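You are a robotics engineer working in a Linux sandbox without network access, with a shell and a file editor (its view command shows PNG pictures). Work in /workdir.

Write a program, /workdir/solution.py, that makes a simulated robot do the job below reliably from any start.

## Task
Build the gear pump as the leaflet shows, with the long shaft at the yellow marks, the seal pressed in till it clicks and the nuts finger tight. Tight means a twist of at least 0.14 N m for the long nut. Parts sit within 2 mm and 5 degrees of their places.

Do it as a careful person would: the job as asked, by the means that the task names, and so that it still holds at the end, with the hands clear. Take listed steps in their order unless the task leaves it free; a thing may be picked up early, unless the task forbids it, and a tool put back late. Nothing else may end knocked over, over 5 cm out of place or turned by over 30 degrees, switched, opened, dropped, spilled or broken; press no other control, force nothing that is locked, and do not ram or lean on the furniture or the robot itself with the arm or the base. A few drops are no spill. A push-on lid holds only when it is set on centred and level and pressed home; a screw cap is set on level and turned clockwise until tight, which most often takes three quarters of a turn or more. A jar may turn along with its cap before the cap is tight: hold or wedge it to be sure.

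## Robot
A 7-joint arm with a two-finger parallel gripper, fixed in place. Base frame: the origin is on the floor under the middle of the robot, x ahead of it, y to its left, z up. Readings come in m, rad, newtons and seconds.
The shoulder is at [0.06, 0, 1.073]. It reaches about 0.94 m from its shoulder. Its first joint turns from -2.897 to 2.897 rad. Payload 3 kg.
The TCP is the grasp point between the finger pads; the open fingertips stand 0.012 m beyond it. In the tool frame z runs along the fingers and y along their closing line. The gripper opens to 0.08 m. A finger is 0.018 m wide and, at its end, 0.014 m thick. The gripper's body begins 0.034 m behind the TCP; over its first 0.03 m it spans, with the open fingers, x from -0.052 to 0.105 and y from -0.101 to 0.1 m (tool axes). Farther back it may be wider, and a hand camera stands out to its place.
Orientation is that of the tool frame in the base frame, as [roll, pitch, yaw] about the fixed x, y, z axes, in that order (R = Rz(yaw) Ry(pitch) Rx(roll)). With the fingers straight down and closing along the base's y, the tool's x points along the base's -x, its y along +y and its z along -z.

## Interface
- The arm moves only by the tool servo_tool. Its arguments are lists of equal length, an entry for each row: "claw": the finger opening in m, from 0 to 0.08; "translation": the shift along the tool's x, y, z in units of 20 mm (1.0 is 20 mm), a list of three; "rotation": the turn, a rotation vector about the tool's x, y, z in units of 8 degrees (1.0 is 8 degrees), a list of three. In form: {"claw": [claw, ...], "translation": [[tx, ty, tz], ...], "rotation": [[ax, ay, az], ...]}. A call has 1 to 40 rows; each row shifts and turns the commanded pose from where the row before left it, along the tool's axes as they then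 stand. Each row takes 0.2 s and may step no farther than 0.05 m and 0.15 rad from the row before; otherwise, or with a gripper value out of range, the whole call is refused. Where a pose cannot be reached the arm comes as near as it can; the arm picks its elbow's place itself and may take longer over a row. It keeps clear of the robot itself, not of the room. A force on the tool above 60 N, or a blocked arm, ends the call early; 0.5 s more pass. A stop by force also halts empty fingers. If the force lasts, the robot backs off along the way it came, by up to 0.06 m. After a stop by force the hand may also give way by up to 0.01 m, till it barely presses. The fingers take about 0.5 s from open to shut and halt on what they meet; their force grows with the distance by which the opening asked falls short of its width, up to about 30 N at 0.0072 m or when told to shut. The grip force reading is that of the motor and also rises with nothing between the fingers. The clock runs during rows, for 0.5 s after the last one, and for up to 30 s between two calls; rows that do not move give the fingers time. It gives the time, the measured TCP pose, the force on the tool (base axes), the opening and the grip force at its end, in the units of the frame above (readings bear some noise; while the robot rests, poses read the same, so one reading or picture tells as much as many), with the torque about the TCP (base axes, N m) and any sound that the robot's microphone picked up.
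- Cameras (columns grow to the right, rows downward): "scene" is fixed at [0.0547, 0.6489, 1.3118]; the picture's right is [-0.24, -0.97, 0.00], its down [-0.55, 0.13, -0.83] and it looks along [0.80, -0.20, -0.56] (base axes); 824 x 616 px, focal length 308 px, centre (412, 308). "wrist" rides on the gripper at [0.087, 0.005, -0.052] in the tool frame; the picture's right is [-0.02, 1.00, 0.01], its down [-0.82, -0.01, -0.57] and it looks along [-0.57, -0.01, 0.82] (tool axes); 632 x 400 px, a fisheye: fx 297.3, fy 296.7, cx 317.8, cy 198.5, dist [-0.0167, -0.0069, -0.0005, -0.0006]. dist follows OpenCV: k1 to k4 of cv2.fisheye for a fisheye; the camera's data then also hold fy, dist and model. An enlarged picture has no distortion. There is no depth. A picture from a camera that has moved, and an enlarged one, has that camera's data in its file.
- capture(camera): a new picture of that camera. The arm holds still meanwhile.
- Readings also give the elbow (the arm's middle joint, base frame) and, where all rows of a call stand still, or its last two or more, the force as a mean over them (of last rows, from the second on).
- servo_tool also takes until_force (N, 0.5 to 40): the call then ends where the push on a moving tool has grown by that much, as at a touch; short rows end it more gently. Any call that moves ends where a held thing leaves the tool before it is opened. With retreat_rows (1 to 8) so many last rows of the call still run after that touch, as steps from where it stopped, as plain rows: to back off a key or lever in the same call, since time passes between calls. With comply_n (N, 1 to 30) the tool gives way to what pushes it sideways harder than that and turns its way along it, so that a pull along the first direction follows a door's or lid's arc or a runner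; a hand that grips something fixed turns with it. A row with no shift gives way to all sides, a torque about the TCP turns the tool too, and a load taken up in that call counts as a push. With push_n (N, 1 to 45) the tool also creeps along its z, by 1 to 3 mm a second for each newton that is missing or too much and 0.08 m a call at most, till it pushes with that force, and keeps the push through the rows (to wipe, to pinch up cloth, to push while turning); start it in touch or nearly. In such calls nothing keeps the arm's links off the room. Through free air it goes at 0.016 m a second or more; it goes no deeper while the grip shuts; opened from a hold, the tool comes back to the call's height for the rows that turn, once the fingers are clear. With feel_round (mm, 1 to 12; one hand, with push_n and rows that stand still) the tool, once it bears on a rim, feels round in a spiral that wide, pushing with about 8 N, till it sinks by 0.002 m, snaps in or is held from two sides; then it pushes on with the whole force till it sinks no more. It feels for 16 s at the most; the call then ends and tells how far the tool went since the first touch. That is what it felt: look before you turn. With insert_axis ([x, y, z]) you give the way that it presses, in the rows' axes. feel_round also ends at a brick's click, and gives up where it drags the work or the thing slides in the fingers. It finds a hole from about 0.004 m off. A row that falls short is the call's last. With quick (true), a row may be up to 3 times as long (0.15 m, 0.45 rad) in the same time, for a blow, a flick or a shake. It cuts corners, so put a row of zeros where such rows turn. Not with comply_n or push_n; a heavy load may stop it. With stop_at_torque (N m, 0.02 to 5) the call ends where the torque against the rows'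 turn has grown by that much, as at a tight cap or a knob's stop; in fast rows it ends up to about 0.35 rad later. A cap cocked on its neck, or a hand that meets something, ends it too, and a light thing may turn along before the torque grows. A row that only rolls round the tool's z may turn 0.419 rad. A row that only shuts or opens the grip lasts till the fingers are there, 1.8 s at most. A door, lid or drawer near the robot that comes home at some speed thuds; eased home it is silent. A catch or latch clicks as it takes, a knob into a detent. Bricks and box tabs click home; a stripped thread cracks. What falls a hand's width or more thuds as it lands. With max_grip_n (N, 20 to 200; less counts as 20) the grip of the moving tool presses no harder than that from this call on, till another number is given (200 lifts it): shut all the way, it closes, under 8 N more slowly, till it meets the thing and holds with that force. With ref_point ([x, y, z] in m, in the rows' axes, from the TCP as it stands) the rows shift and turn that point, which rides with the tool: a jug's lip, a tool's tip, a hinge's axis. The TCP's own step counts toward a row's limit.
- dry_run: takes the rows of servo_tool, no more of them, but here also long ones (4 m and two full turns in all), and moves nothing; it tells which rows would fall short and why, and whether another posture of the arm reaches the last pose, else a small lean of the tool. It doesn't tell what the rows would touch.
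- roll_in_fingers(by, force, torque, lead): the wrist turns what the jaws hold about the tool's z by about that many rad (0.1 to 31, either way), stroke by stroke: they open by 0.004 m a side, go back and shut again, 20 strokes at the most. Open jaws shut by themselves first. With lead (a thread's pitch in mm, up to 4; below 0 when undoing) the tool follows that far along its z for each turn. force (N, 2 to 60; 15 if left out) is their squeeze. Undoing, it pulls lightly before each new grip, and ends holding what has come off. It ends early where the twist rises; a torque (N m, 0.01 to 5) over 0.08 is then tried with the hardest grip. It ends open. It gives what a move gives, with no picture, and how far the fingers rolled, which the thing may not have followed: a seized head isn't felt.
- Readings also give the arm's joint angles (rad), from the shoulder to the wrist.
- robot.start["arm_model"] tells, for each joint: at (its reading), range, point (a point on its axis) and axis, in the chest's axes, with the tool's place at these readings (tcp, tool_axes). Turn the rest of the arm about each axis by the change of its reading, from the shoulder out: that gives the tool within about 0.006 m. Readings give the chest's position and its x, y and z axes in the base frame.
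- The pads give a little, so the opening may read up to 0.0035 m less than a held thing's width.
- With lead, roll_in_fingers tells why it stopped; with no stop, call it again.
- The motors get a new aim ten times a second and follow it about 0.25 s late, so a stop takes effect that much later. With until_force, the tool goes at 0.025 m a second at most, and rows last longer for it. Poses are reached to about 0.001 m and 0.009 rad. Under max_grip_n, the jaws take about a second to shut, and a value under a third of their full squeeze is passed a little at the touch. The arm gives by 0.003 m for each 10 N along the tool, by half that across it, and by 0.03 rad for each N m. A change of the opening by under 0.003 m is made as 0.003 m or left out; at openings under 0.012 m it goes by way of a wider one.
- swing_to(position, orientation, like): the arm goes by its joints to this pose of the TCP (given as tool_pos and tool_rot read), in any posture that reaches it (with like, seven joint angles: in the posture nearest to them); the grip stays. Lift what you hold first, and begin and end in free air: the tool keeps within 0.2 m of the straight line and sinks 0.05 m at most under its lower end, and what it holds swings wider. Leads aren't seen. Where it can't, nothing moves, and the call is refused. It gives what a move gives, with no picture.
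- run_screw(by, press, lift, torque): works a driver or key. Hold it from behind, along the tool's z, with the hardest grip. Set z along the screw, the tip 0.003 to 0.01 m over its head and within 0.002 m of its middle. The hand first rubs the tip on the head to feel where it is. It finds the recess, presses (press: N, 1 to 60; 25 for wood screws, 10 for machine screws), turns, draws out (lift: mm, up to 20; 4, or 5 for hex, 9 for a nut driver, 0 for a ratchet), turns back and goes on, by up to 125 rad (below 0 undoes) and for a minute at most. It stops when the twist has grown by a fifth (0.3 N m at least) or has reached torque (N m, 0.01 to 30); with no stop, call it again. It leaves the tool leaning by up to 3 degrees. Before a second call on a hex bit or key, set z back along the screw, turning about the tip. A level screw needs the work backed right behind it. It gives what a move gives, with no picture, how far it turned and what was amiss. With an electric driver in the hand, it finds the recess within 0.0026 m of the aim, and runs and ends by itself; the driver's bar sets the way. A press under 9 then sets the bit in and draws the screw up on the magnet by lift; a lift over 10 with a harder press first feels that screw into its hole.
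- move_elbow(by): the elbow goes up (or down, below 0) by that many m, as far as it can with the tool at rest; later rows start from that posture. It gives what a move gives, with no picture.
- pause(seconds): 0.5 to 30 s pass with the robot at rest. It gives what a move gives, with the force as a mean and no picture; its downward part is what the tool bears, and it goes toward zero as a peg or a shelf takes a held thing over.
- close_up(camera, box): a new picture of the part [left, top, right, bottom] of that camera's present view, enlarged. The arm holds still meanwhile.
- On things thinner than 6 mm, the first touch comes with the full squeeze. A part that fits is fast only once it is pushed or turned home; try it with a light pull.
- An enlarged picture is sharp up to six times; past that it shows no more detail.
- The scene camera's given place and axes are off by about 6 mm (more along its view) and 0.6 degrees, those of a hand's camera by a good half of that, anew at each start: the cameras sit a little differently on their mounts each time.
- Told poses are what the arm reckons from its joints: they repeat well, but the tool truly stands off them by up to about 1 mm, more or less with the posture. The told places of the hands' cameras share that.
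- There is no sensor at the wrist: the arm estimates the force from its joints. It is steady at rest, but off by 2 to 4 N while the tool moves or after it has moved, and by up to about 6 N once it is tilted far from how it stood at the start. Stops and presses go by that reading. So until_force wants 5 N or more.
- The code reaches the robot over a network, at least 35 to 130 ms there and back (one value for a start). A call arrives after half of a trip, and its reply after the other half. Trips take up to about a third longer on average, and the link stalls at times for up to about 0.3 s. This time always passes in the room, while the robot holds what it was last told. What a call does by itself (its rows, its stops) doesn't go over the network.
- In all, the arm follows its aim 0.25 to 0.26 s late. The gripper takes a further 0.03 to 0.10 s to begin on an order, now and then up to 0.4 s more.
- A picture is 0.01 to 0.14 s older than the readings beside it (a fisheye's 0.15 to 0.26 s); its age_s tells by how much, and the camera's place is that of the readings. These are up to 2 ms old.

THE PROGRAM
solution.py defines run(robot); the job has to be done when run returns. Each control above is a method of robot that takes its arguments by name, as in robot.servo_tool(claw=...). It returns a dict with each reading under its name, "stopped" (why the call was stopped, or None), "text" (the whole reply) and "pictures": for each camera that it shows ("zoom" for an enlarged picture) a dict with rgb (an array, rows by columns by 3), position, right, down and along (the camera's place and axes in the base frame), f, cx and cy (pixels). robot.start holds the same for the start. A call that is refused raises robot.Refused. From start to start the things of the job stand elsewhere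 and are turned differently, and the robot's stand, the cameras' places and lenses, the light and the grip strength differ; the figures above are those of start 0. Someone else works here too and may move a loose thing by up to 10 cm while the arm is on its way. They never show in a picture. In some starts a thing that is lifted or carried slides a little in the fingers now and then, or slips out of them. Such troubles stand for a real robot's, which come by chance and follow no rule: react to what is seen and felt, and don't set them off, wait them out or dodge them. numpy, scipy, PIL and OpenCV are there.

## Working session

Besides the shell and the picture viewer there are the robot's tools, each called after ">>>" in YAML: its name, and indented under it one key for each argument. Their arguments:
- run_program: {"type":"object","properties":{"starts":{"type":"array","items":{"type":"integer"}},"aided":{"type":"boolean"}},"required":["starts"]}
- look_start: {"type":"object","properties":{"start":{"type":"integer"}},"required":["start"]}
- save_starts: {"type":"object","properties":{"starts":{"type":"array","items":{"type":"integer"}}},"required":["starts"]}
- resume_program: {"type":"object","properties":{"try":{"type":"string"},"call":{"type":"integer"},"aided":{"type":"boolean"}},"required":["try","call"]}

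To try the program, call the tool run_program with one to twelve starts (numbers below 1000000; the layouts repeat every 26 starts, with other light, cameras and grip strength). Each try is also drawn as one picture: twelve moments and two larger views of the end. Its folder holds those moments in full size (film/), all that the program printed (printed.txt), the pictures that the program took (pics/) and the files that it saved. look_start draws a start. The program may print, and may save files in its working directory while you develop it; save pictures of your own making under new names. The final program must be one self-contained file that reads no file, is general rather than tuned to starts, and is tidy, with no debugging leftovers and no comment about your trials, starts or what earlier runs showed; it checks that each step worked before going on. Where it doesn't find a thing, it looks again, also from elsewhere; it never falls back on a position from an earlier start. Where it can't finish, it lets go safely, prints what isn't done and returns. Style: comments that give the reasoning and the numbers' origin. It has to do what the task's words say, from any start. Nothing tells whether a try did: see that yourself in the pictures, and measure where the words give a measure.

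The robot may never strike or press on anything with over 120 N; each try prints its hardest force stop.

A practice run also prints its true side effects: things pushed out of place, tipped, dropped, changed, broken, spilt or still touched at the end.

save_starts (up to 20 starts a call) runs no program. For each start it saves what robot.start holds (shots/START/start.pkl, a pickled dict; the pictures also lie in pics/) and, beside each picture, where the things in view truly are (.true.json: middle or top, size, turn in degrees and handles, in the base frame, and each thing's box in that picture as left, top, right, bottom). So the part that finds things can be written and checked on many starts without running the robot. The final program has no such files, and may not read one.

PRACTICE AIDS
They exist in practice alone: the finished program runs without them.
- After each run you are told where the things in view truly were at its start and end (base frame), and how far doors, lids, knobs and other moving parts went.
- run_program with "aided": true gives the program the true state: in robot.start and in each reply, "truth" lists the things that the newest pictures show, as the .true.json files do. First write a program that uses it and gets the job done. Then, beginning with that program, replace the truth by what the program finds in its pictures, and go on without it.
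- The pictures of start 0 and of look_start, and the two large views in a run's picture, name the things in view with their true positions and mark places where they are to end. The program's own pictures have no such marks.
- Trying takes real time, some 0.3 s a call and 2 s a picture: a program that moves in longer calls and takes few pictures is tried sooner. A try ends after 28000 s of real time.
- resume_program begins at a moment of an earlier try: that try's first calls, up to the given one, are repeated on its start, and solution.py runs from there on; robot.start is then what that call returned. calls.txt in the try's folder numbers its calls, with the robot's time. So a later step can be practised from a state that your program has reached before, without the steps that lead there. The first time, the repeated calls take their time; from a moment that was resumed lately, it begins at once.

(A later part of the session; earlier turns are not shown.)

>>> run_program:
  starts: [298,292,286,287,288,289,290,295,296,293,301,307]
  aided: true

```text
start 298: the program ran to its end; ended at 629 s after 435 calls; force stops 0; side effects: none; picture: runs/033_start298/film.png
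truly, at the start (base frame, m): drive gear middle [0.779, 0.16, 0.787], turned -50.0 degrees; idler gear middle [0.814, 0.118, 0.777], turned -50.0 degrees; journal bush middle [0.572, 0.237, 0.756], turned -123.0 degrees; dowel pin middle [0.849, 0.076, 0.772], turned 70.0 degrees; side plate middle [0.58, 0.407, 0.759], turned -50.0 degrees; journal bush middle [0.873, 0.092, 0.756], turned -43.0 degrees; dowel pin middle [0.89, 0.011, 0.772], turned -77.0 degrees; side plate middle [0.496, 0.509, 0.759], turned -50.0 degrees; gear housing middle [0.583, 0.123, 0.759], turned -2.0 degrees; pump front cover middle [0.361, 0.484, 0.76], turned -143.0 degrees; thick washer middle [0.346, 0.401, 0.759], turned -52.0 degrees; thick washer middle [0.378, 0.365, 0.759], turned 121.0 degrees; thick washer middle [0.407, 0.327, 0.759], turned 148.0 degrees; thick washer middle [0.44, 0.291, 0.759], turned 119.0 degrees; shaft seal middle [0.799, -0.043, 0.754], turned -115.0 degrees; long nut middle [0.609, 0.009, 0.756], turned -159.0 degrees
truly, at the end (base frame, m): drive gear middle [0.779, 0.16, 0.787], turned -50.0 degrees; idler gear middle [0.814, 0.118, 0.777], turned -50.0 degrees; journal bush middle [0.668, 0.283, 0.782], turned 171.0 degrees; dowel pin middle [0.692, 0.286, 0.799], turned 80.0 degrees; side plate middle [0.58, 0.407, 0.759], turned -50.0 degrees; journal bush middle [0.684, 0.264, 0.782], turned -123.0 degrees; dowel pin middle [0.605, 0.244, 0.753], turned 21.0 degrees; side plate middle [0.496, 0.509, 0.759], turned -50.0 degrees; gear housing middle [0.583, 0.123, 0.759], turned -2.0 degrees; pump front cover middle [0.361, 0.484, 0.76], turned -143.0 degrees; thick washer middle [0.346, 0.401, 0.759], turned -52.0 degrees; thick washer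 middle [0.378, 0.365, 0.759], turned 121.0 degrees; thick washer middle [0.407, 0.327, 0.759], turned 148.0 degrees; thick washer middle [0.44, 0.291, 0.759], turned 119.0 degrees; shaft seal middle [0.799, -0.043, 0.754], turned -115.0 degrees; long nut middle [0.609, 0.009, 0.756], turned -159.0 degrees
dowel: the dowel slipped out of the fingers; trying again
dowel: the dowel slipped out of the fingers; trying again
dowel: the fingers find no room at the dowel; trying again
dowel: the fingers find no room at the dowel; trying again
dowel: the fingers find no room at the dowel; trying again
dowel: the fingers find no room at the dowel; trying again
dowel: the fingers find no room at the dowel; trying again
dowel: the fingers find no room at the dowel; trying again
Not finished: the dowel could not be fitted. Still to be fitted: dowel, side plate, housing, drive gear, idler gear, side plate, cover, seal, washer, washer, washer, washer, nut, nut, nut, nut.

start 292: the program ran to its end; ended at 994 s after 732 calls; force stops 0; side effects: none; picture: runs/033_start292/film.png
truly, at the start (base frame, m): drive gear middle [0.708, 0.276, 0.794], turned -48.0 degrees; idler gear middle [0.745, 0.235, 0.783], turned -48.0 degrees; journal bush middle [0.56, 0.256, 0.762], turned 80.0 degrees; dowel pin middle [0.782, 0.193, 0.778], turned -57.0 degrees; side plate middle [0.494, 0.521, 0.765], turned -48.0 degrees; journal bush middle [0.439, 0.264, 0.762], turned -26.0 degrees; dowel pin middle [0.798, 0.144, 0.778], turned -106.0 degrees; side plate middle [0.404, 0.62, 0.765], turned -48.0 degrees; gear housing middle [0.386, 0.454, 0.765], turned 140.0 degrees; pump front cover middle [0.36, 0.274, 0.764], turned 26.0 degrees; thick washer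 middle [0.255, 0.506, 0.765], turned -30.0 degrees; thick washer middle [0.289, 0.467, 0.765], turned 136.0 degrees; thick washer middle [0.322, 0.43, 0.765], turned 150.0 degrees; thick washer middle [0.355, 0.394, 0.765], turned -32.0 degrees; shaft seal middle [0.698, 0.138, 0.76], turned -31.0 degrees; long nut middle [0.529, 0.124, 0.762], turned 177.0 degrees
truly, at the end (base frame, m): drive gear middle [0.589, 0.397, 0.82], turned -48.0 degrees; side plate middle [0.598, 0.388, 0.797], turned -48.0 degrees; side plate middle [0.597, 0.388, 0.82], turned -48.0 degrees; gear housing middle [0.598, 0.388, 0.809], turned 132.0 degrees; pump front cover middle [0.597, 0.388, 0.833], turned -48.0 degrees; thick washer middle [0.611, 0.346, 0.845], turned -63.0 degrees; thick washer middle [0.557, 0.405, 0.845], turned 118.0 degrees; thick washer middle [0.638, 0.37, 0.845], turned 122.0 degrees; thick washer middle [0.585, 0.43, 0.845], turned -50.0 degrees; shaft seal middle [0.589, 0.397, 0.841], turned -4.0 degrees; long nut middle [0.448, 0.252, 0.762], turned -150.0 degrees; long nut middle [0.638, 0.138, 0.762], turned -69.0 degrees; long nut middle [0.621, 0.039, 0.762], turned 66.0 degrees; long nut middle [0.704, 0.023, 0.762], turned 102.0 degrees; gear pump board middle [0.535, 0.331, 0.76], turned -48.0 degrees; pump rear cover middle [0.598, 0.388, 0.805], turned -48.0 degrees
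side plate: the side plate slipped out of the fingers; trying again
cover: the cover slipped out of the fingers; trying again
washer: the washer slipped out of the fingers; trying again
nut: the nut slipped out of the fingers; trying again
Not finished: dev stop. Still to be fitted: nut, nut, nut, nut.

start 286: the program ran to its end; ended at 738 s after 587 calls; force stops 0; side effects: none; picture: runs/033_start286/film.png
truly, at the start (base frame, m): drive gear middle [0.784, 0.354, 0.79], turned -50.0 degrees; idler gear middle [0.821, 0.309, 0.779], turned -50.0 degrees; journal bush middle [0.694, 0.167, 0.757], turned -76.0 degrees; dowel pin middle [0.853, 0.239, 0.774], turned 159.0 degrees; side plate middle [0.572, 0.617, 0.76], turned -50.0 degrees; journal bush middle [0.642, 0.135, 0.757], turned -178.0 degrees; side plate middle [0.483, 0.725, 0.76], turned -50.0 degrees; gear housing middle [0.374, 0.648, 0.76], turned -27.0 degrees; pump front cover middle [0.493, 0.434, 0.761], turned -61.0 degrees; thick washer middle [0.324, 0.611, 0.76], turned 121.0 degrees; thick washer middle [0.357, 0.572, 0.76], turned -68.0 degrees; thick washer middle [0.391, 0.533, 0.76], turned -56.0 degrees; thick washer middle [0.424, 0.493, 0.76], turned 108.0 degrees; shaft seal middle [0.782, 0.26, 0.755], turned 153.0 degrees; long nut middle [0.55, 0.26, 0.757], turned 143.0 degrees; long nut middle [0.658, 0.18, 0.757], turned -46.0 degrees
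truly, at the end (base frame, m): drive gear middle [0.784, 0.354, 0.79], turned -50.0 degrees; idler gear middle [0.821, 0.309, 0.779], turned -50.0 degrees; journal bush middle [0.684, 0.464, 0.785], turned 169.0 degrees; dowel pin middle [0.691, 0.488, 0.802], turned 177.0 degrees; side plate middle [0.675, 0.474, 0.794], turned -50.0 degrees; journal bush middle [0.666, 0.485, 0.785], turned 131.0 degrees; dowel pin middle [0.658, 0.461, 0.802], turned 109.0 degrees; side plate middle [0.483, 0.725, 0.76], turned -50.0 degrees; gear housing middle [0.593, 0.422, 0.76], turned -53.0 degrees; pump front cover middle [0.493, 0.434, 0.761], turned -61.0 degrees; thick washer middle [0.324, 0.611, 0.76], turned 121.0 degrees; thick washer middle [0.357, 0.572, 0.76], turned -68.0 degrees; thick washer middle [0.391, 0.533, 0.76], turned -56.0 degrees; thick washer middle [0.424, 0.493, 0.76], turned 108.0 degrees; shaft seal middle [0.782, 0.26, 0.755], turned 153.0 degrees; long nut middle [0.55, 0.26, 0.757], turned 143.0 degrees
bush: the bush slipped out of the fingers; trying again
bush: the bush is not where it was; trying again
dowel: the dowel slipped out of the fingers; trying again
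dowel: the dowel slipped out of the fingers; trying again
housing: the housing slipped out of the fingers; trying again
housing: the fingers find no room at the housing; trying again
housing: the fingers find no room at the housing; trying again
housing: the fingers find no room at the housing; trying again
housing: the fingers find no room at the housing; trying again
housing: the fingers find no room at the housing; trying again
housing: the fingers find no room at the housing; trying again
Not finished: the housing could not be fitted. Still to be fitted: housing, drive gear, idler gear, side plate, cover, seal, washer, washer, washer, washer, nut, nut, nut, nut.

start 287: the program ran to its end; ended at 1134 s after 911 calls; force stops 0; side effects: none; picture: runs/033_start287/film.png
truly, at the start (base frame, m): drive gear middle [0.654, 0.39, 0.78], turned -39.0 degrees; idler gear middle [0.699, 0.353, 0.768], turned -39.0 degrees; journal bush middle [0.512, 0.273, 0.747], turned 86.0 degrees; dowel pin middle [0.744, 0.317, 0.764], turned 100.0 degrees; side plate middle [0.396, 0.608, 0.75], turned -39.0 degrees; journal bush middle [0.512, 0.354, 0.747], turned 27.0 degrees; dowel pin middle [0.789, 0.28, 0.764], turned 145.0 degrees; side plate middle [0.288, 0.696, 0.75], turned -39.0 degrees; gear housing middle [0.32, 0.36, 0.75], turned 66.0 degrees; pump front cover middle [0.146, 0.482, 0.751], turned 106.0 degrees; thick washer middle [0.152, 0.554, 0.75], turned -55.0 degrees; thick washer middle [0.192, 0.523, 0.75], turned -32.0 degrees; thick washer middle [0.233, 0.49, 0.75], turned 137.0 degrees; thick washer middle [0.273, 0.455, 0.75], turned 126.0 degrees; shaft seal middle [0.751, 0.202, 0.745], turned -22.0 degrees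; long nut middle [0.521, 0.234, 0.747], turned 87.0 degrees
truly, at the end (base frame, m): drive gear middle [0.513, 0.497, 0.807], turned -38.0 degrees; side plate middle [0.523, 0.488, 0.784], turned -39.0 degrees; side plate middle [0.524, 0.488, 0.808], turned -39.0 degrees; gear housing middle [0.524, 0.488, 0.796], turned 141.0 degrees; pump front cover middle [0.524, 0.488, 0.821], turned -39.0 degrees; thick washer middle [0.479, 0.5, 0.834], turned -80.0 degrees; thick washer middle [0.544, 0.446, 0.834], turned -75.0 degrees; thick washer middle [0.568, 0.475, 0.834], turned 98.0 degrees; thick washer middle [0.504, 0.529, 0.834], turned 146.0 degrees; shaft seal middle [0.513, 0.497, 0.829], turned 7.0 degrees; long nut middle [0.406, 0.456, 0.747], turned 113.0 degrees; long nut middle [0.622, 0.253, 0.747], turned -128.0 degrees; long nut middle [0.46, 0.269, 0.747], turned 90.0 degrees; long nut middle [0.721, 0.194, 0.747], turned 103.0 degrees; gear pump board middle [0.468, 0.42, 0.745], turned -39.0 degrees; pump rear cover middle [0.524, 0.488, 0.792], turned -39.0 degrees
bush: the bush slipped out of the fingers; trying again
dowel: the dowel slipped out of the fingers; trying again
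drive gear: the drive gear slipped out of the fingers; trying again
cover: the cover slipped out of the fingers; trying again
seal: the seal slipped out of the fingers; trying again
washer: the washer slipped out of the fingers; trying again
nut: the nut slipped out of the fingers; trying again
Not finished: dev stop. Still to be fitted: nut, nut, nut, nut.

start 288: the program ran to its end; ended at 660 s after 402 calls; force stops 0; side effects: none; picture: runs/033_start288/film.png
truly, at the start (base frame, m): drive gear middle [0.758, 0.246, 0.786], turned -41.0 degrees; idler gear middle [0.8, 0.209, 0.775], turned -41.0 degrees; journal bush middle [0.703, 0.011, 0.753], turned 153.0 degrees; dowel pin middle [0.842, 0.172, 0.77], turned -120.0 degrees; side plate middle [0.515, 0.467, 0.757], turned -41.0 degrees; journal bush middle [0.55, 0.231, 0.753], turned -50.0 degrees; dowel pin middle [0.884, 0.135, 0.77], turned 16.0 degrees; side plate middle [0.414, 0.557, 0.757], turned -41.0 degrees; gear housing middle [0.428, 0.217, 0.757], turned -24.0 degrees; pump front cover middle [0.316, 0.582, 0.756], turned 54.0 degrees; thick washer middle [0.278, 0.425, 0.757], turned 126.0 degrees; thick washer middle [0.316, 0.391, 0.757], turned -26.0 degrees; thick washer middle [0.352, 0.358, 0.757], turned 148.0 degrees; thick washer middle [0.391, 0.324, 0.757], turned -42.0 degrees; shaft seal middle [0.817, 0.043, 0.752], turned 172.0 degrees; long nut middle [0.621, 0.158, 0.754], turned 174.0 degrees
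truly, at the end (base frame, m): drive gear middle [0.758, 0.246, 0.786], turned -41.0 degrees; idler gear middle [0.8, 0.209, 0.775], turned -41.0 degrees; journal bush middle [0.645, 0.337, 0.781], turned -21.0 degrees; dowel pin middle [0.649, 0.361, 0.797], turned -102.0 degrees; side plate middle [0.515, 0.467, 0.757], turned -41.0 degrees; journal bush middle [0.625, 0.354, 0.781], turned -106.0 degrees; dowel pin middle [0.539, 0.299, 0.751], turned 165.0 degrees; side plate middle [0.414, 0.557, 0.757], turned -41.0 degrees; gear housing middle [0.428, 0.217, 0.757], turned -24.0 degrees; pump front cover middle [0.316, 0.582, 0.756], turned 54.0 degrees; thick washer middle [0.278, 0.425, 0.757], turned 126.0 degrees; thick washer middle [0.316, 0.391, 0.757], turned -26.0 degrees; thick washer middle [0.352, 0.358, 0.757], turned 148.0 degrees; thick washer middle [0.391, 0.324, 0.757], turned -42.0 degrees; shaft seal middle [0.817, 0.043, 0.752], turned 172.0 degrees; long nut middle [0.621, 0.158, 0.754], turned 174.0 degrees
dowel: the dowel slipped out of the fingers; trying again
dowel: the fingers find no room at the dowel; trying again
dowel: the fingers find no room at the dowel; trying again
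dowel: the fingers find no room at the dowel; trying again
dowel: the fingers find no room at the dowel; trying again
dowel: the fingers find no room at the dowel; trying again
dowel: the fingers find no room at the dowel; trying again
Not finished: the dowel could not be fitted. Still to be fitted: dowel, side plate, housing, drive gear, idler gear, side plate, cover, seal, washer, washer, washer, washer, nut, nut, nut, nut.

start 289: the program ran to its end; ended at 1181 s after 907 calls; force stops 0; side effects: none; picture: runs/033_start289/film.png
truly, at the start (base frame, m): drive gear middle [0.694, 0.289, 0.792], turned -48.0 degrees; idler gear middle [0.73, 0.249, 0.781], turned -48.0 degrees; journal bush middle [0.459, 0.207, 0.761], turned 61.0 degrees; dowel pin middle [0.771, 0.231, 0.777], turned -61.0 degrees; side plate middle [0.485, 0.527, 0.764], turned -48.0 degrees; journal bush middle [0.711, 0.03, 0.761], turned -56.0 degrees; dowel pin middle [0.803, 0.168, 0.777], turned 107.0 degrees; side plate middle [0.398, 0.624, 0.764], turned -48.0 degrees; gear housing middle [0.138, 0.544, 0.756], turned -104.0 degrees; pump front cover middle [0.391, 0.303, 0.765], turned 161.0 degrees; thick washer middle [0.252, 0.512, 0.764], turned -57.0 degrees; thick washer middle [0.286, 0.475, 0.764], turned -38.0 degrees; thick washer middle [0.318, 0.44, 0.764], turned -31.0 degrees; thick washer middle [0.351, 0.403, 0.764], turned -30.0 degrees; shaft seal middle [0.69, 0.176, 0.759], turned -39.0 degrees; long nut middle [0.497, 0.231, 0.761], turned -46.0 degrees
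truly, at the end (base frame, m): drive gear middle [0.578, 0.407, 0.817], turned -48.0 degrees; side plate middle [0.586, 0.398, 0.795], turned -48.0 degrees; side plate middle [0.586, 0.398, 0.818], turned -48.0 degrees; gear housing middle [0.586, 0.398, 0.807], turned 132.0 degrees; pump front cover middle [0.586, 0.398, 0.83], turned -48.0 degrees; thick washer middle [0.547, 0.415, 0.842], turned -84.0 degrees; thick washer middle [0.626, 0.38, 0.842], turned -71.0 degrees; thick washer middle [0.599, 0.357, 0.842], turned -59.0 degrees; thick washer middle [0.573, 0.439, 0.842], turned -48.0 degrees; shaft seal middle [0.578, 0.407, 0.838], turned -28.0 degrees; long nut middle [0.496, 0.205, 0.761], turned -30.0 degrees; long nut middle [0.641, 0.174, 0.761], turned 143.0 degrees; long nut middle [0.655, 0.125, 0.761], turned 87.0 degrees; long nut middle [0.711, 0.103, 0.761], turned 166.0 degrees; gear pump board middle [0.526, 0.343, 0.76], turned -48.0 degrees; pump rear cover middle [0.587, 0.398, 0.803], turned -48.0 degrees
dowel: the dowel slipped out of the fingers; trying again
dowel: the dowel slipped out of the fingers; trying again
side plate: the side plate slipped out of the fingers; trying again
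idler gear: the idler gear slipped out of the fingers; trying again
cover: the cover slipped out of the fingers; trying again
washer: the washer slipped out of the fingers; trying again
washer: the washer slipped out of the fingers; trying again
Not finished: dev stop. Still to be fitted: nut, nut, nut, nut.

start 290: the program ran to its end; ended at 923 s after 684 calls; force stops 0; side effects: none; picture: runs/033_start290/film.png
truly, at the start (base frame, m): drive gear middle [0.828, 0.257, 0.792], turned -51.0 degrees; idler gear middle [0.833, 0.129, 0.779], turned 176.0 degrees; journal bush middle [0.537, 0.357, 0.759], turned -163.0 degrees; dowel pin middle [0.879, 0.156, 0.776], turned 114.0 degrees; side plate middle [0.622, 0.519, 0.763], turned -51.0 degrees; journal bush middle [0.721, 0.176, 0.759], turned 94.0 degrees; dowel pin middle [0.936, 0.123, 0.776], turned -121.0 degrees; side plate middle [0.536, 0.627, 0.763], turned -51.0 degrees; gear housing middle [0.456, 0.521, 0.763], turned -61.0 degrees; pump front cover middle [0.315, 0.542, 0.764], turned 147.0 degrees; thick washer middle [0.377, 0.517, 0.763], turned -51.0 degrees; thick washer middle [0.407, 0.477, 0.763], turned 126.0 degrees; thick washer middle [0.443, 0.438, 0.763], turned -61.0 degrees; thick washer middle [0.474, 0.396, 0.763], turned 112.0 degrees; shaft seal middle [0.879, 0.079, 0.758], turned -126.0 degrees; long nut middle [0.751, 0.211, 0.76], turned 147.0 degrees
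truly, at the end (base frame, m): drive gear middle [0.712, 0.388, 0.819], turned -50.0 degrees; idler gear middle [0.73, 0.367, 0.808], turned -178.0 degrees; dowel pin middle [0.738, 0.391, 0.804], turned 153.0 degrees; side plate middle [0.64, 0.363, 0.767], turned -70.0 degrees; dowel pin middle [0.705, 0.364, 0.804], turned -118.0 degrees; side plate middle [0.721, 0.378, 0.796], turned -51.0 degrees; gear housing middle [0.721, 0.378, 0.808], turned -51.0 degrees; pump front cover middle [0.315, 0.542, 0.764], turned 147.0 degrees; thick washer middle [0.377, 0.517, 0.763], turned -51.0 degrees; thick washer middle [0.407, 0.477, 0.763], turned 126.0 degrees; thick washer middle [0.443, 0.438, 0.763], turned -61.0 degrees; thick washer middle [0.474, 0.396, 0.763], turned 112.0 degrees; shaft seal middle [0.878, 0.079, 0.758], turned -126.0 degrees; long nut middle [0.751, 0.211, 0.76], turned 147.0 degrees; long nut middle [0.763, 0.156, 0.76], turned -10.0 degrees; long nut middle [0.705, 0.017, 0.76], turned 109.0 degrees
bush: the bush slipped out of the fingers; trying again
side plate: the side plate slipped out of the fingers; trying again
side plate: the fingers find no room at the side plate; trying again
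side plate: the fingers find no room at the side plate; trying again
side plate: the fingers find no room at the side plate; trying again
side plate: the fingers find no room at the side plate; trying again
side plate: the fingers find no room at the side plate; trying again
side plate: the fingers find no room at the side plate; trying again
side plate: the fingers find no room at the side plate; trying again
Not finished: the side plate could not be fitted. Still to be fitted: side plate, cover, seal, washer, washer, washer, washer, nut, nut, nut, nut.

start 295: the program ran to its end; ended at 674 s after 472 calls; force stops 0; side effects: none; picture: runs/033_start295/film.png
truly, at the start (base frame, m): drive gear middle [0.724, 0.432, 0.781], turned -42.0 degrees; idler gear middle [0.767, 0.394, 0.77], turned -42.0 degrees; journal bush middle [0.785, 0.28, 0.748], turned 99.0 degrees; dowel pin middle [0.787, 0.35, 0.765], turned 132.0 degrees; side plate middle [0.477, 0.66, 0.751], turned -42.0 degrees; journal bush middle [0.514, 0.426, 0.748], turned 35.0 degrees; side plate middle [0.373, 0.752, 0.751], turned -42.0 degrees; gear housing middle [0.413, 0.577, 0.751], turned -46.0 degrees; pump front cover middle [0.375, 0.413, 0.752], turned -98.0 degrees; thick washer middle [0.232, 0.618, 0.751], turned 152.0 degrees; thick washer middle [0.271, 0.583, 0.751], turned -26.0 degrees; thick washer middle [0.309, 0.548, 0.751], turned 111.0 degrees; thick washer middle [0.349, 0.515, 0.751], turned -26.0 degrees; shaft seal middle [0.739, 0.293, 0.746], turned 74.0 degrees; long nut middle [0.587, 0.247, 0.748], turned -88.0 degrees; long nut middle [0.612, 0.206, 0.748], turned 162.0 degrees
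truly, at the end (base frame, m): drive gear middle [0.724, 0.432, 0.781], turned -42.0 degrees; idler gear middle [0.767, 0.394, 0.77], turned -42.0 degrees; journal bush middle [0.608, 0.526, 0.776], turned -47.0 degrees; dowel pin middle [0.612, 0.551, 0.793], turned 147.0 degrees; side plate middle [0.477, 0.66, 0.751], turned -42.0 degrees; journal bush middle [0.588, 0.544, 0.776], turned 9.0 degrees; dowel pin middle [0.8, 0.354, 0.764], turned 44.0 degrees; side plate middle [0.373, 0.752, 0.751], turned -42.0 degrees; gear housing middle [0.412, 0.577, 0.751], turned -46.0 degrees; pump front cover middle [0.375, 0.413, 0.752], turned -98.0 degrees; thick washer middle [0.232, 0.618, 0.751], turned 152.0 degrees; thick washer middle [0.271, 0.583, 0.751], turned -26.0 degrees; thick washer middle [0.309, 0.548, 0.751], turned 111.0 degrees; thick washer middle [0.349, 0.515, 0.751], turned -26.0 degrees; shaft seal middle [0.739, 0.293, 0.746], turned 74.0 degrees; long nut middle [0.587, 0.247, 0.748], turned -88.0 degrees
bush: the bush is not where it was; trying again
dowel: the dowel slipped out of the fingers; trying again
dowel: the fingers find no room at the dowel; trying again
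dowel: the fingers find no room at the dowel; trying again
dowel: the fingers find no room at the dowel; trying again
dowel: the fingers find no room at the dowel; trying again
dowel: the fingers find no room at the dowel; trying again
dowel: the fingers find no room at the dowel; trying again
Not finished: the dowel could not be fitted. Still to be fitted: dowel, side plate, housing, drive gear, idler gear, side plate, cover, seal, washer, washer, washer, washer, nut, nut, nut, nut.

start 296: the program ran to its end; ended at 419 s after 373 calls; force stops 0; side effects: none; picture: runs/033_start296/film.png
truly, at the start (base frame, m): drive gear middle [0.785, 0.301, 0.79], turned -52.0 degrees; idler gear middle [0.82, 0.257, 0.779], turned -52.0 degrees; journal bush middle [0.431, 0.383, 0.757], turned 159.0 degrees; dowel pin middle [0.855, 0.212, 0.774], turned -52.0 degrees; side plate middle [0.585, 0.564, 0.761], turned -52.0 degrees; journal bush middle [0.714, 0.515, 0.75], turned 47.0 degrees; dowel pin middle [0.879, 0.146, 0.774], turned 49.0 degrees; side plate middle [0.501, 0.671, 0.761], turned -52.0 degrees; gear housing middle [0.297, 0.592, 0.761], turned 65.0 degrees; pump front cover middle [0.52, 0.282, 0.762], turned -162.0 degrees; thick washer middle [0.342, 0.565, 0.761], turned 116.0 degrees; thick washer middle [0.375, 0.526, 0.761], turned -59.0 degrees; thick washer middle [0.404, 0.486, 0.761], turned -68.0 degrees; thick washer middle [0.435, 0.446, 0.761], turned 126.0 degrees; shaft seal middle [0.895, 0.097, 0.756], turned 108.0 degrees; long nut middle [0.634, 0.168, 0.758], turned 52.0 degrees
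truly, at the end (base frame, m): drive gear middle [0.785, 0.301, 0.79], turned -52.0 degrees; idler gear middle [0.82, 0.257, 0.779], turned -52.0 degrees; journal bush middle [0.673, 0.433, 0.785], turned 62.0 degrees; dowel pin middle [0.855, 0.212, 0.774], turned -52.0 degrees; side plate middle [0.585, 0.564, 0.761], turned -52.0 degrees; journal bush middle [0.714, 0.515, 0.75], turned 47.0 degrees; dowel pin middle [0.879, 0.146, 0.774], turned 49.0 degrees; side plate middle [0.501, 0.671, 0.761], turned -52.0 degrees; gear housing middle [0.297, 0.592, 0.761], turned 65.0 degrees; pump front cover middle [0.52, 0.282, 0.762], turned -162.0 degrees; thick washer middle [0.342, 0.565, 0.761], turned 116.0 degrees; thick washer middle [0.375, 0.526, 0.761], turned -59.0 degrees; thick washer middle [0.404, 0.486, 0.761], turned -68.0 degrees; thick washer middle [0.435, 0.446, 0.761], turned 126.0 degrees; shaft seal middle [0.895, 0.097, 0.756], turned 108.0 degrees; long nut middle [0.634, 0.168, 0.758], turned 52.0 degrees
bush: no bush is to be seen; trying again
bush: no bush is to be seen; trying again
bush: no bush is to be seen; trying again
bush: no bush is to be seen; trying again
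bush: the fingers find no room at the bush; trying again
bush: the fingers find no room at the bush; trying again
bush: the fingers find no room at the bush; trying again
Not finished: the bush could not be fitted. Still to be fitted: bush, dowel, dowel, side plate, housing, drive gear, idler gear, side plate, cover, seal, washer, washer, washer, washer, nut, nut, nut, nut.

start 293: the program ran to its end; ended at 819 s after 678 calls; force stops 0; side effects: none; picture: runs/033_start293/film.png
truly, at the start (base frame, m): drive gear middle [0.831, 0.234, 0.795], turned -51.0 degrees; idler gear middle [0.866, 0.191, 0.784], turned -51.0 degrees; journal bush middle [0.79, 0.043, 0.762], turned 43.0 degrees; dowel pin middle [0.902, 0.147, 0.779], turned -91.0 degrees; side plate middle [0.628, 0.494, 0.765], turned -51.0 degrees; journal bush middle [0.842, 0.091, 0.762], turned -123.0 degrees; dowel pin middle [0.914, 0.093, 0.779], turned 109.0 degrees; side plate middle [0.542, 0.6, 0.765], turned -51.0 degrees; gear housing middle [0.52, 0.443, 0.765], turned 114.0 degrees; pump front cover middle [0.397, 0.382, 0.766], turned 155.0 degrees; thick washer middle [0.385, 0.492, 0.765], turned 120.0 degrees; thick washer middle [0.417, 0.452, 0.765], turned 127.0 degrees; thick washer middle [0.449, 0.413, 0.765], turned -40.0 degrees; thick washer middle [0.48, 0.373, 0.765], turned -57.0 degrees; shaft seal middle [0.837, 0.036, 0.761], turned 115.0 degrees; long nut middle [0.66, 0.155, 0.763], turned 48.0 degrees
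truly, at the end (base frame, m): drive gear middle [0.717, 0.364, 0.821], turned -51.0 degrees; idler gear middle [0.734, 0.344, 0.81], turned -143.0 degrees; dowel pin middle [0.742, 0.367, 0.806], turned -67.0 degrees; side plate middle [0.632, 0.326, 0.758], turned -48.0 degrees; dowel pin middle [0.709, 0.341, 0.806], turned 128.0 degrees; side plate middle [0.725, 0.354, 0.799], turned -51.0 degrees; gear housing middle [0.725, 0.354, 0.81], turned 129.0 degrees; pump front cover middle [0.397, 0.382, 0.766], turned 155.0 degrees; thick washer middle [0.385, 0.492, 0.765], turned 120.0 degrees; thick washer middle [0.417, 0.452, 0.765], turned 127.0 degrees; thick washer middle [0.449, 0.413, 0.765], turned -40.0 degrees; thick washer middle [0.48, 0.373, 0.765], turned -57.0 degrees; shaft seal middle [0.837, 0.036, 0.761], turned 115.0 degrees; long nut middle [0.66, 0.155, 0.763], turned 48.0 degrees; long nut middle [0.699, 0.094, 0.763], turned -81.0 degrees; long nut middle [0.72, 0.015, 0.763], turned -170.0 degrees
bush: the bush slipped out of the fingers; trying again
bush: the bush slipped out of the fingers; trying again
dowel: the dowel slipped out of the fingers; trying again
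side plate: the side plate slipped out of the fingers; trying again
side plate: the fingers find no room at the side plate; trying again
side plate: the fingers find no room at the side plate; trying again
side plate: the fingers find no room at the side plate; trying again
side plate: the fingers find no room at the side plate; trying again
side plate: the fingers find no room at the side plate; trying again
side plate: the fingers find no room at the side plate; trying again
side plate: the fingers find no room at the side plate; trying again
Not finished: the side plate could not be fitted. Still to be fitted: side plate, cover, seal, washer, washer, washer, washer, nut, nut, nut, nut.

start 301: the program ran to its end; ended at 1270 s after 897 calls; force stops 0; side effects: none; picture: runs/033_start301/film.png
truly, at the start (base frame, m): drive gear middle [0.724, 0.29, 0.79], turned -41.0 degrees; idler gear middle [0.765, 0.254, 0.78], turned -41.0 degrees; journal bush middle [0.615, 0.107, 0.759], turned -138.0 degrees; dowel pin middle [0.805, 0.219, 0.775], turned -41.0 degrees; side plate middle [0.493, 0.499, 0.762], turned -41.0 degrees; journal bush middle [0.808, 0.18, 0.759], turned 138.0 degrees; dowel pin middle [0.838, 0.165, 0.775], turned 153.0 degrees; side plate middle [0.395, 0.584, 0.762], turned -41.0 degrees; gear housing middle [0.414, 0.433, 0.762], turned 143.0 degrees; pump front cover middle [0.496, 0.304, 0.763], turned -146.0 degrees; thick washer middle [0.266, 0.458, 0.762], turned 130.0 degrees; thick washer middle [0.302, 0.428, 0.762], turned 135.0 degrees; thick washer middle [0.338, 0.395, 0.762], turned 136.0 degrees; thick washer middle [0.374, 0.363, 0.762], turned 121.0 degrees; shaft seal middle [0.797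, 0.084, 0.758], turned -78.0 degrees; long nut middle [0.618, 0.231, 0.759], turned 136.0 degrees
truly, at the end (base frame, m): drive gear middle [0.597, 0.392, 0.815], turned -41.0 degrees; side plate middle [0.607, 0.384, 0.794], turned -41.0 degrees; side plate middle [0.607, 0.384, 0.816], turned -41.0 degrees; gear housing middle [0.607, 0.384, 0.805], turned 139.0 degrees; pump front cover middle [0.607, 0.384, 0.828], turned -41.0 degrees; thick washer middle [0.566, 0.396, 0.84], turned 104.0 degrees; thick washer middle [0.624, 0.345, 0.84], turned 90.0 degrees; thick washer middle [0.648, 0.371, 0.84], turned 110.0 degrees; thick washer middle [0.589, 0.423, 0.84], turned 49.0 degrees; shaft seal middle [0.598, 0.392, 0.835], turned -75.0 degrees; long nut middle [0.542, 0.183, 0.759], turned 150.0 degrees; long nut middle [0.693, 0.136, 0.759], turned -60.0 degrees; long nut middle [0.686, 0.045, 0.759], turned -81.0 degrees; long nut middle [0.794, 0.047, 0.759], turned -10.0 degrees; gear pump board middle [0.553, 0.323, 0.758], turned -41.0 degrees; pump rear cover middle [0.607, 0.384, 0.801], turned -41.0 degrees
dowel: the dowel slipped out of the fingers; trying again
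dowel: the dowel slipped out of the fingers; trying again
side plate: the side plate slipped out of the fingers; trying again
drive gear: the drive gear slipped out of the fingers; trying again
seal: the seal slipped out of the fingers; trying again
washer: the washer slipped out of the fingers; trying again
Not finished: dev stop. Still to be fitted: nut, nut, nut, nut.

start 307: the program ran to its end; ended at 853 s after 588 calls; force stops 0; side effects: none; picture: runs/033_start307/film.png
truly, at the start (base frame, m): drive gear middle [0.753, 0.31, 0.79], turned -48.0 degrees; idler gear middle [0.79, 0.269, 0.779], turned -48.0 degrees; journal bush middle [0.625, 0.104, 0.758], turned -149.0 degrees; dowel pin middle [0.827, 0.228, 0.775], turned 1.0 degrees; side plate middle [0.544, 0.553, 0.761], turned -48.0 degrees; journal bush middle [0.562, 0.269, 0.758], turned 107.0 degrees; dowel pin middle [0.863, 0.187, 0.775], turned 75.0 degrees; side plate middle [0.456, 0.653, 0.761], turned -48.0 degrees; gear housing middle [0.469, 0.299, 0.761], turned 166.0 degrees; pump front cover middle [0.382, 0.548, 0.762], turned -44.0 degrees; thick washer middle [0.307, 0.539, 0.761], turned 118.0 degrees; thick washer middle [0.34, 0.504, 0.761], turned 129.0 degrees; thick washer middle [0.373, 0.465, 0.761], turned 115.0 degrees; thick washer middle [0.405, 0.429, 0.761], turned -64.0 degrees; shaft seal middle [0.83, 0.079, 0.757], turned 55.0 degrees; long nut middle [0.613, 0.183, 0.758], turned 73.0 degrees
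truly, at the end (base frame, m): drive gear middle [0.702, 0.357, 0.771], turned -21.0 degrees; idler gear middle [0.79, 0.269, 0.779], turned -48.0 degrees; journal bush middle [0.654, 0.412, 0.785], turned 27.0 degrees; dowel pin middle [0.661, 0.435, 0.801], turned 12.0 degrees; side plate middle [0.646, 0.422, 0.794], turned -48.0 degrees; journal bush middle [0.637, 0.431, 0.785], turned 13.0 degrees; dowel pin middle [0.63, 0.408, 0.801], turned 98.0 degrees; side plate middle [0.456, 0.653, 0.761], turned -48.0 degrees; gear housing middle [0.646, 0.422, 0.805], turned 132.0 degrees; pump front cover middle [0.382, 0.548, 0.762], turned -44.0 degrees; thick washer middle [0.307, 0.539, 0.761], turned 118.0 degrees; thick washer middle [0.34, 0.504, 0.761], turned 129.0 degrees; thick washer middle [0.373, 0.465, 0.761], turned 115.0 degrees; thick washer middle [0.405, 0.429, 0.761], turned -64.0 degrees; shaft seal middle [0.83, 0.079, 0.757], turned 55.0 degrees; long nut middle [0.613, 0.183, 0.758], turned 73.0 degrees
drive gear: the drive gear slipped out of the fingers; trying again
drive gear: no drive gear is to be seen; trying again
drive gear: no drive gear is to be seen; trying again
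drive gear: no drive gear is to be seen; trying again
drive gear: no drive gear is to be seen; trying again
drive gear: the fingers find no room at the drive gear; trying again
drive gear: the fingers find no room at the drive gear; trying again
Not finished: the drive gear could not be fitted. Still to be fitted: drive gear, idler gear, side plate, cover, seal, washer, washer, washer, washer, nut, nut, nut, nut.
```

```bash
cd /workdir; ls; wc -l src/*.py; dev/lg 033_start296 | grep "DROP\|TRUE\|PRINT" | cut -c1-220 | head -60
```

```text
__pycache__
dev
old
pics
runs
shots
solution.py
src
start0
tmp
  104 src/10_geometry.py
  223 src/20_shapes.py
  240 src/30_vision.py
  207 src/40_arm.py
  201 src/50_bench.py
  195 src/60_plan.py
  212 src/70_scout.py
  355 src/80_job.py
 1737 total
87|117|310 TRUE [(([-123., -221., -35]), 0), (([-53., 83., -42]), 0)] MINE [(([-124., -221., -34]), 0, 0.79)]
112|152|355 PRINT bush: no bush is to be seen; trying again
167|206|418 TRUE [(([-123., -221., -35]), 0), (([-53., 83., -42]), 0), (([-124., -222., -3]), 0), (([-27., -93., 28]), 0), (([-25., -93., 82]), 0), (([-13., 0., 81]), 0), (([-13., 0., 22]), 0), (([-13., 0., 5]), 0), (([-
167|206|418 PRINT bush: no bush is to be seen; trying again
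221|259|483 TRUE [(([-13., 0., -7]), 0), (([-53., 83., -42]), 0)] MINE []
221|259|483 PRINT bush: no bush is to be seen; trying again
263|300|540 TRUE [(([-13., 0., -7]), 0), (([-53., 83., -42]), 0)] MINE []
263|300|540 PRINT bush: no bush is to be seen; trying again
311|347|596 TRUE [(([-13., 0., -7]), 0), (([-53., 83., -42]), 0)] MINE [(([-12., -47., -23]), 78, 0.39)]
311|347|612 PRINT bush: the fingers find no room at the bush; trying again
341|373|644 TRUE [(([-13., 0., -7]), 0), (([-53., 83., -42]), 0)] MINE [(([-12., -47., -23]), 78, 0.39)]
341|373|663 PRINT bush: the fingers find no room at the bush; trying again
371|403|697 TRUE [(([-13., 0., -7]), 0), (([-53., 83., -42]), 0)] MINE [(([-12., -47., -23]), 78, 0.39)]
371|403|716 PRINT bush: the fingers find no room at the bush; trying again
371|403|716 PRINT Not finished: the bush could not be fitted Still to be fitted: bush, dowel, dowel, side plate, housing, drive gear, idler gear, side plate, cover, seal, washer, washer, washer, washer, nut, nut, nut, nu
```

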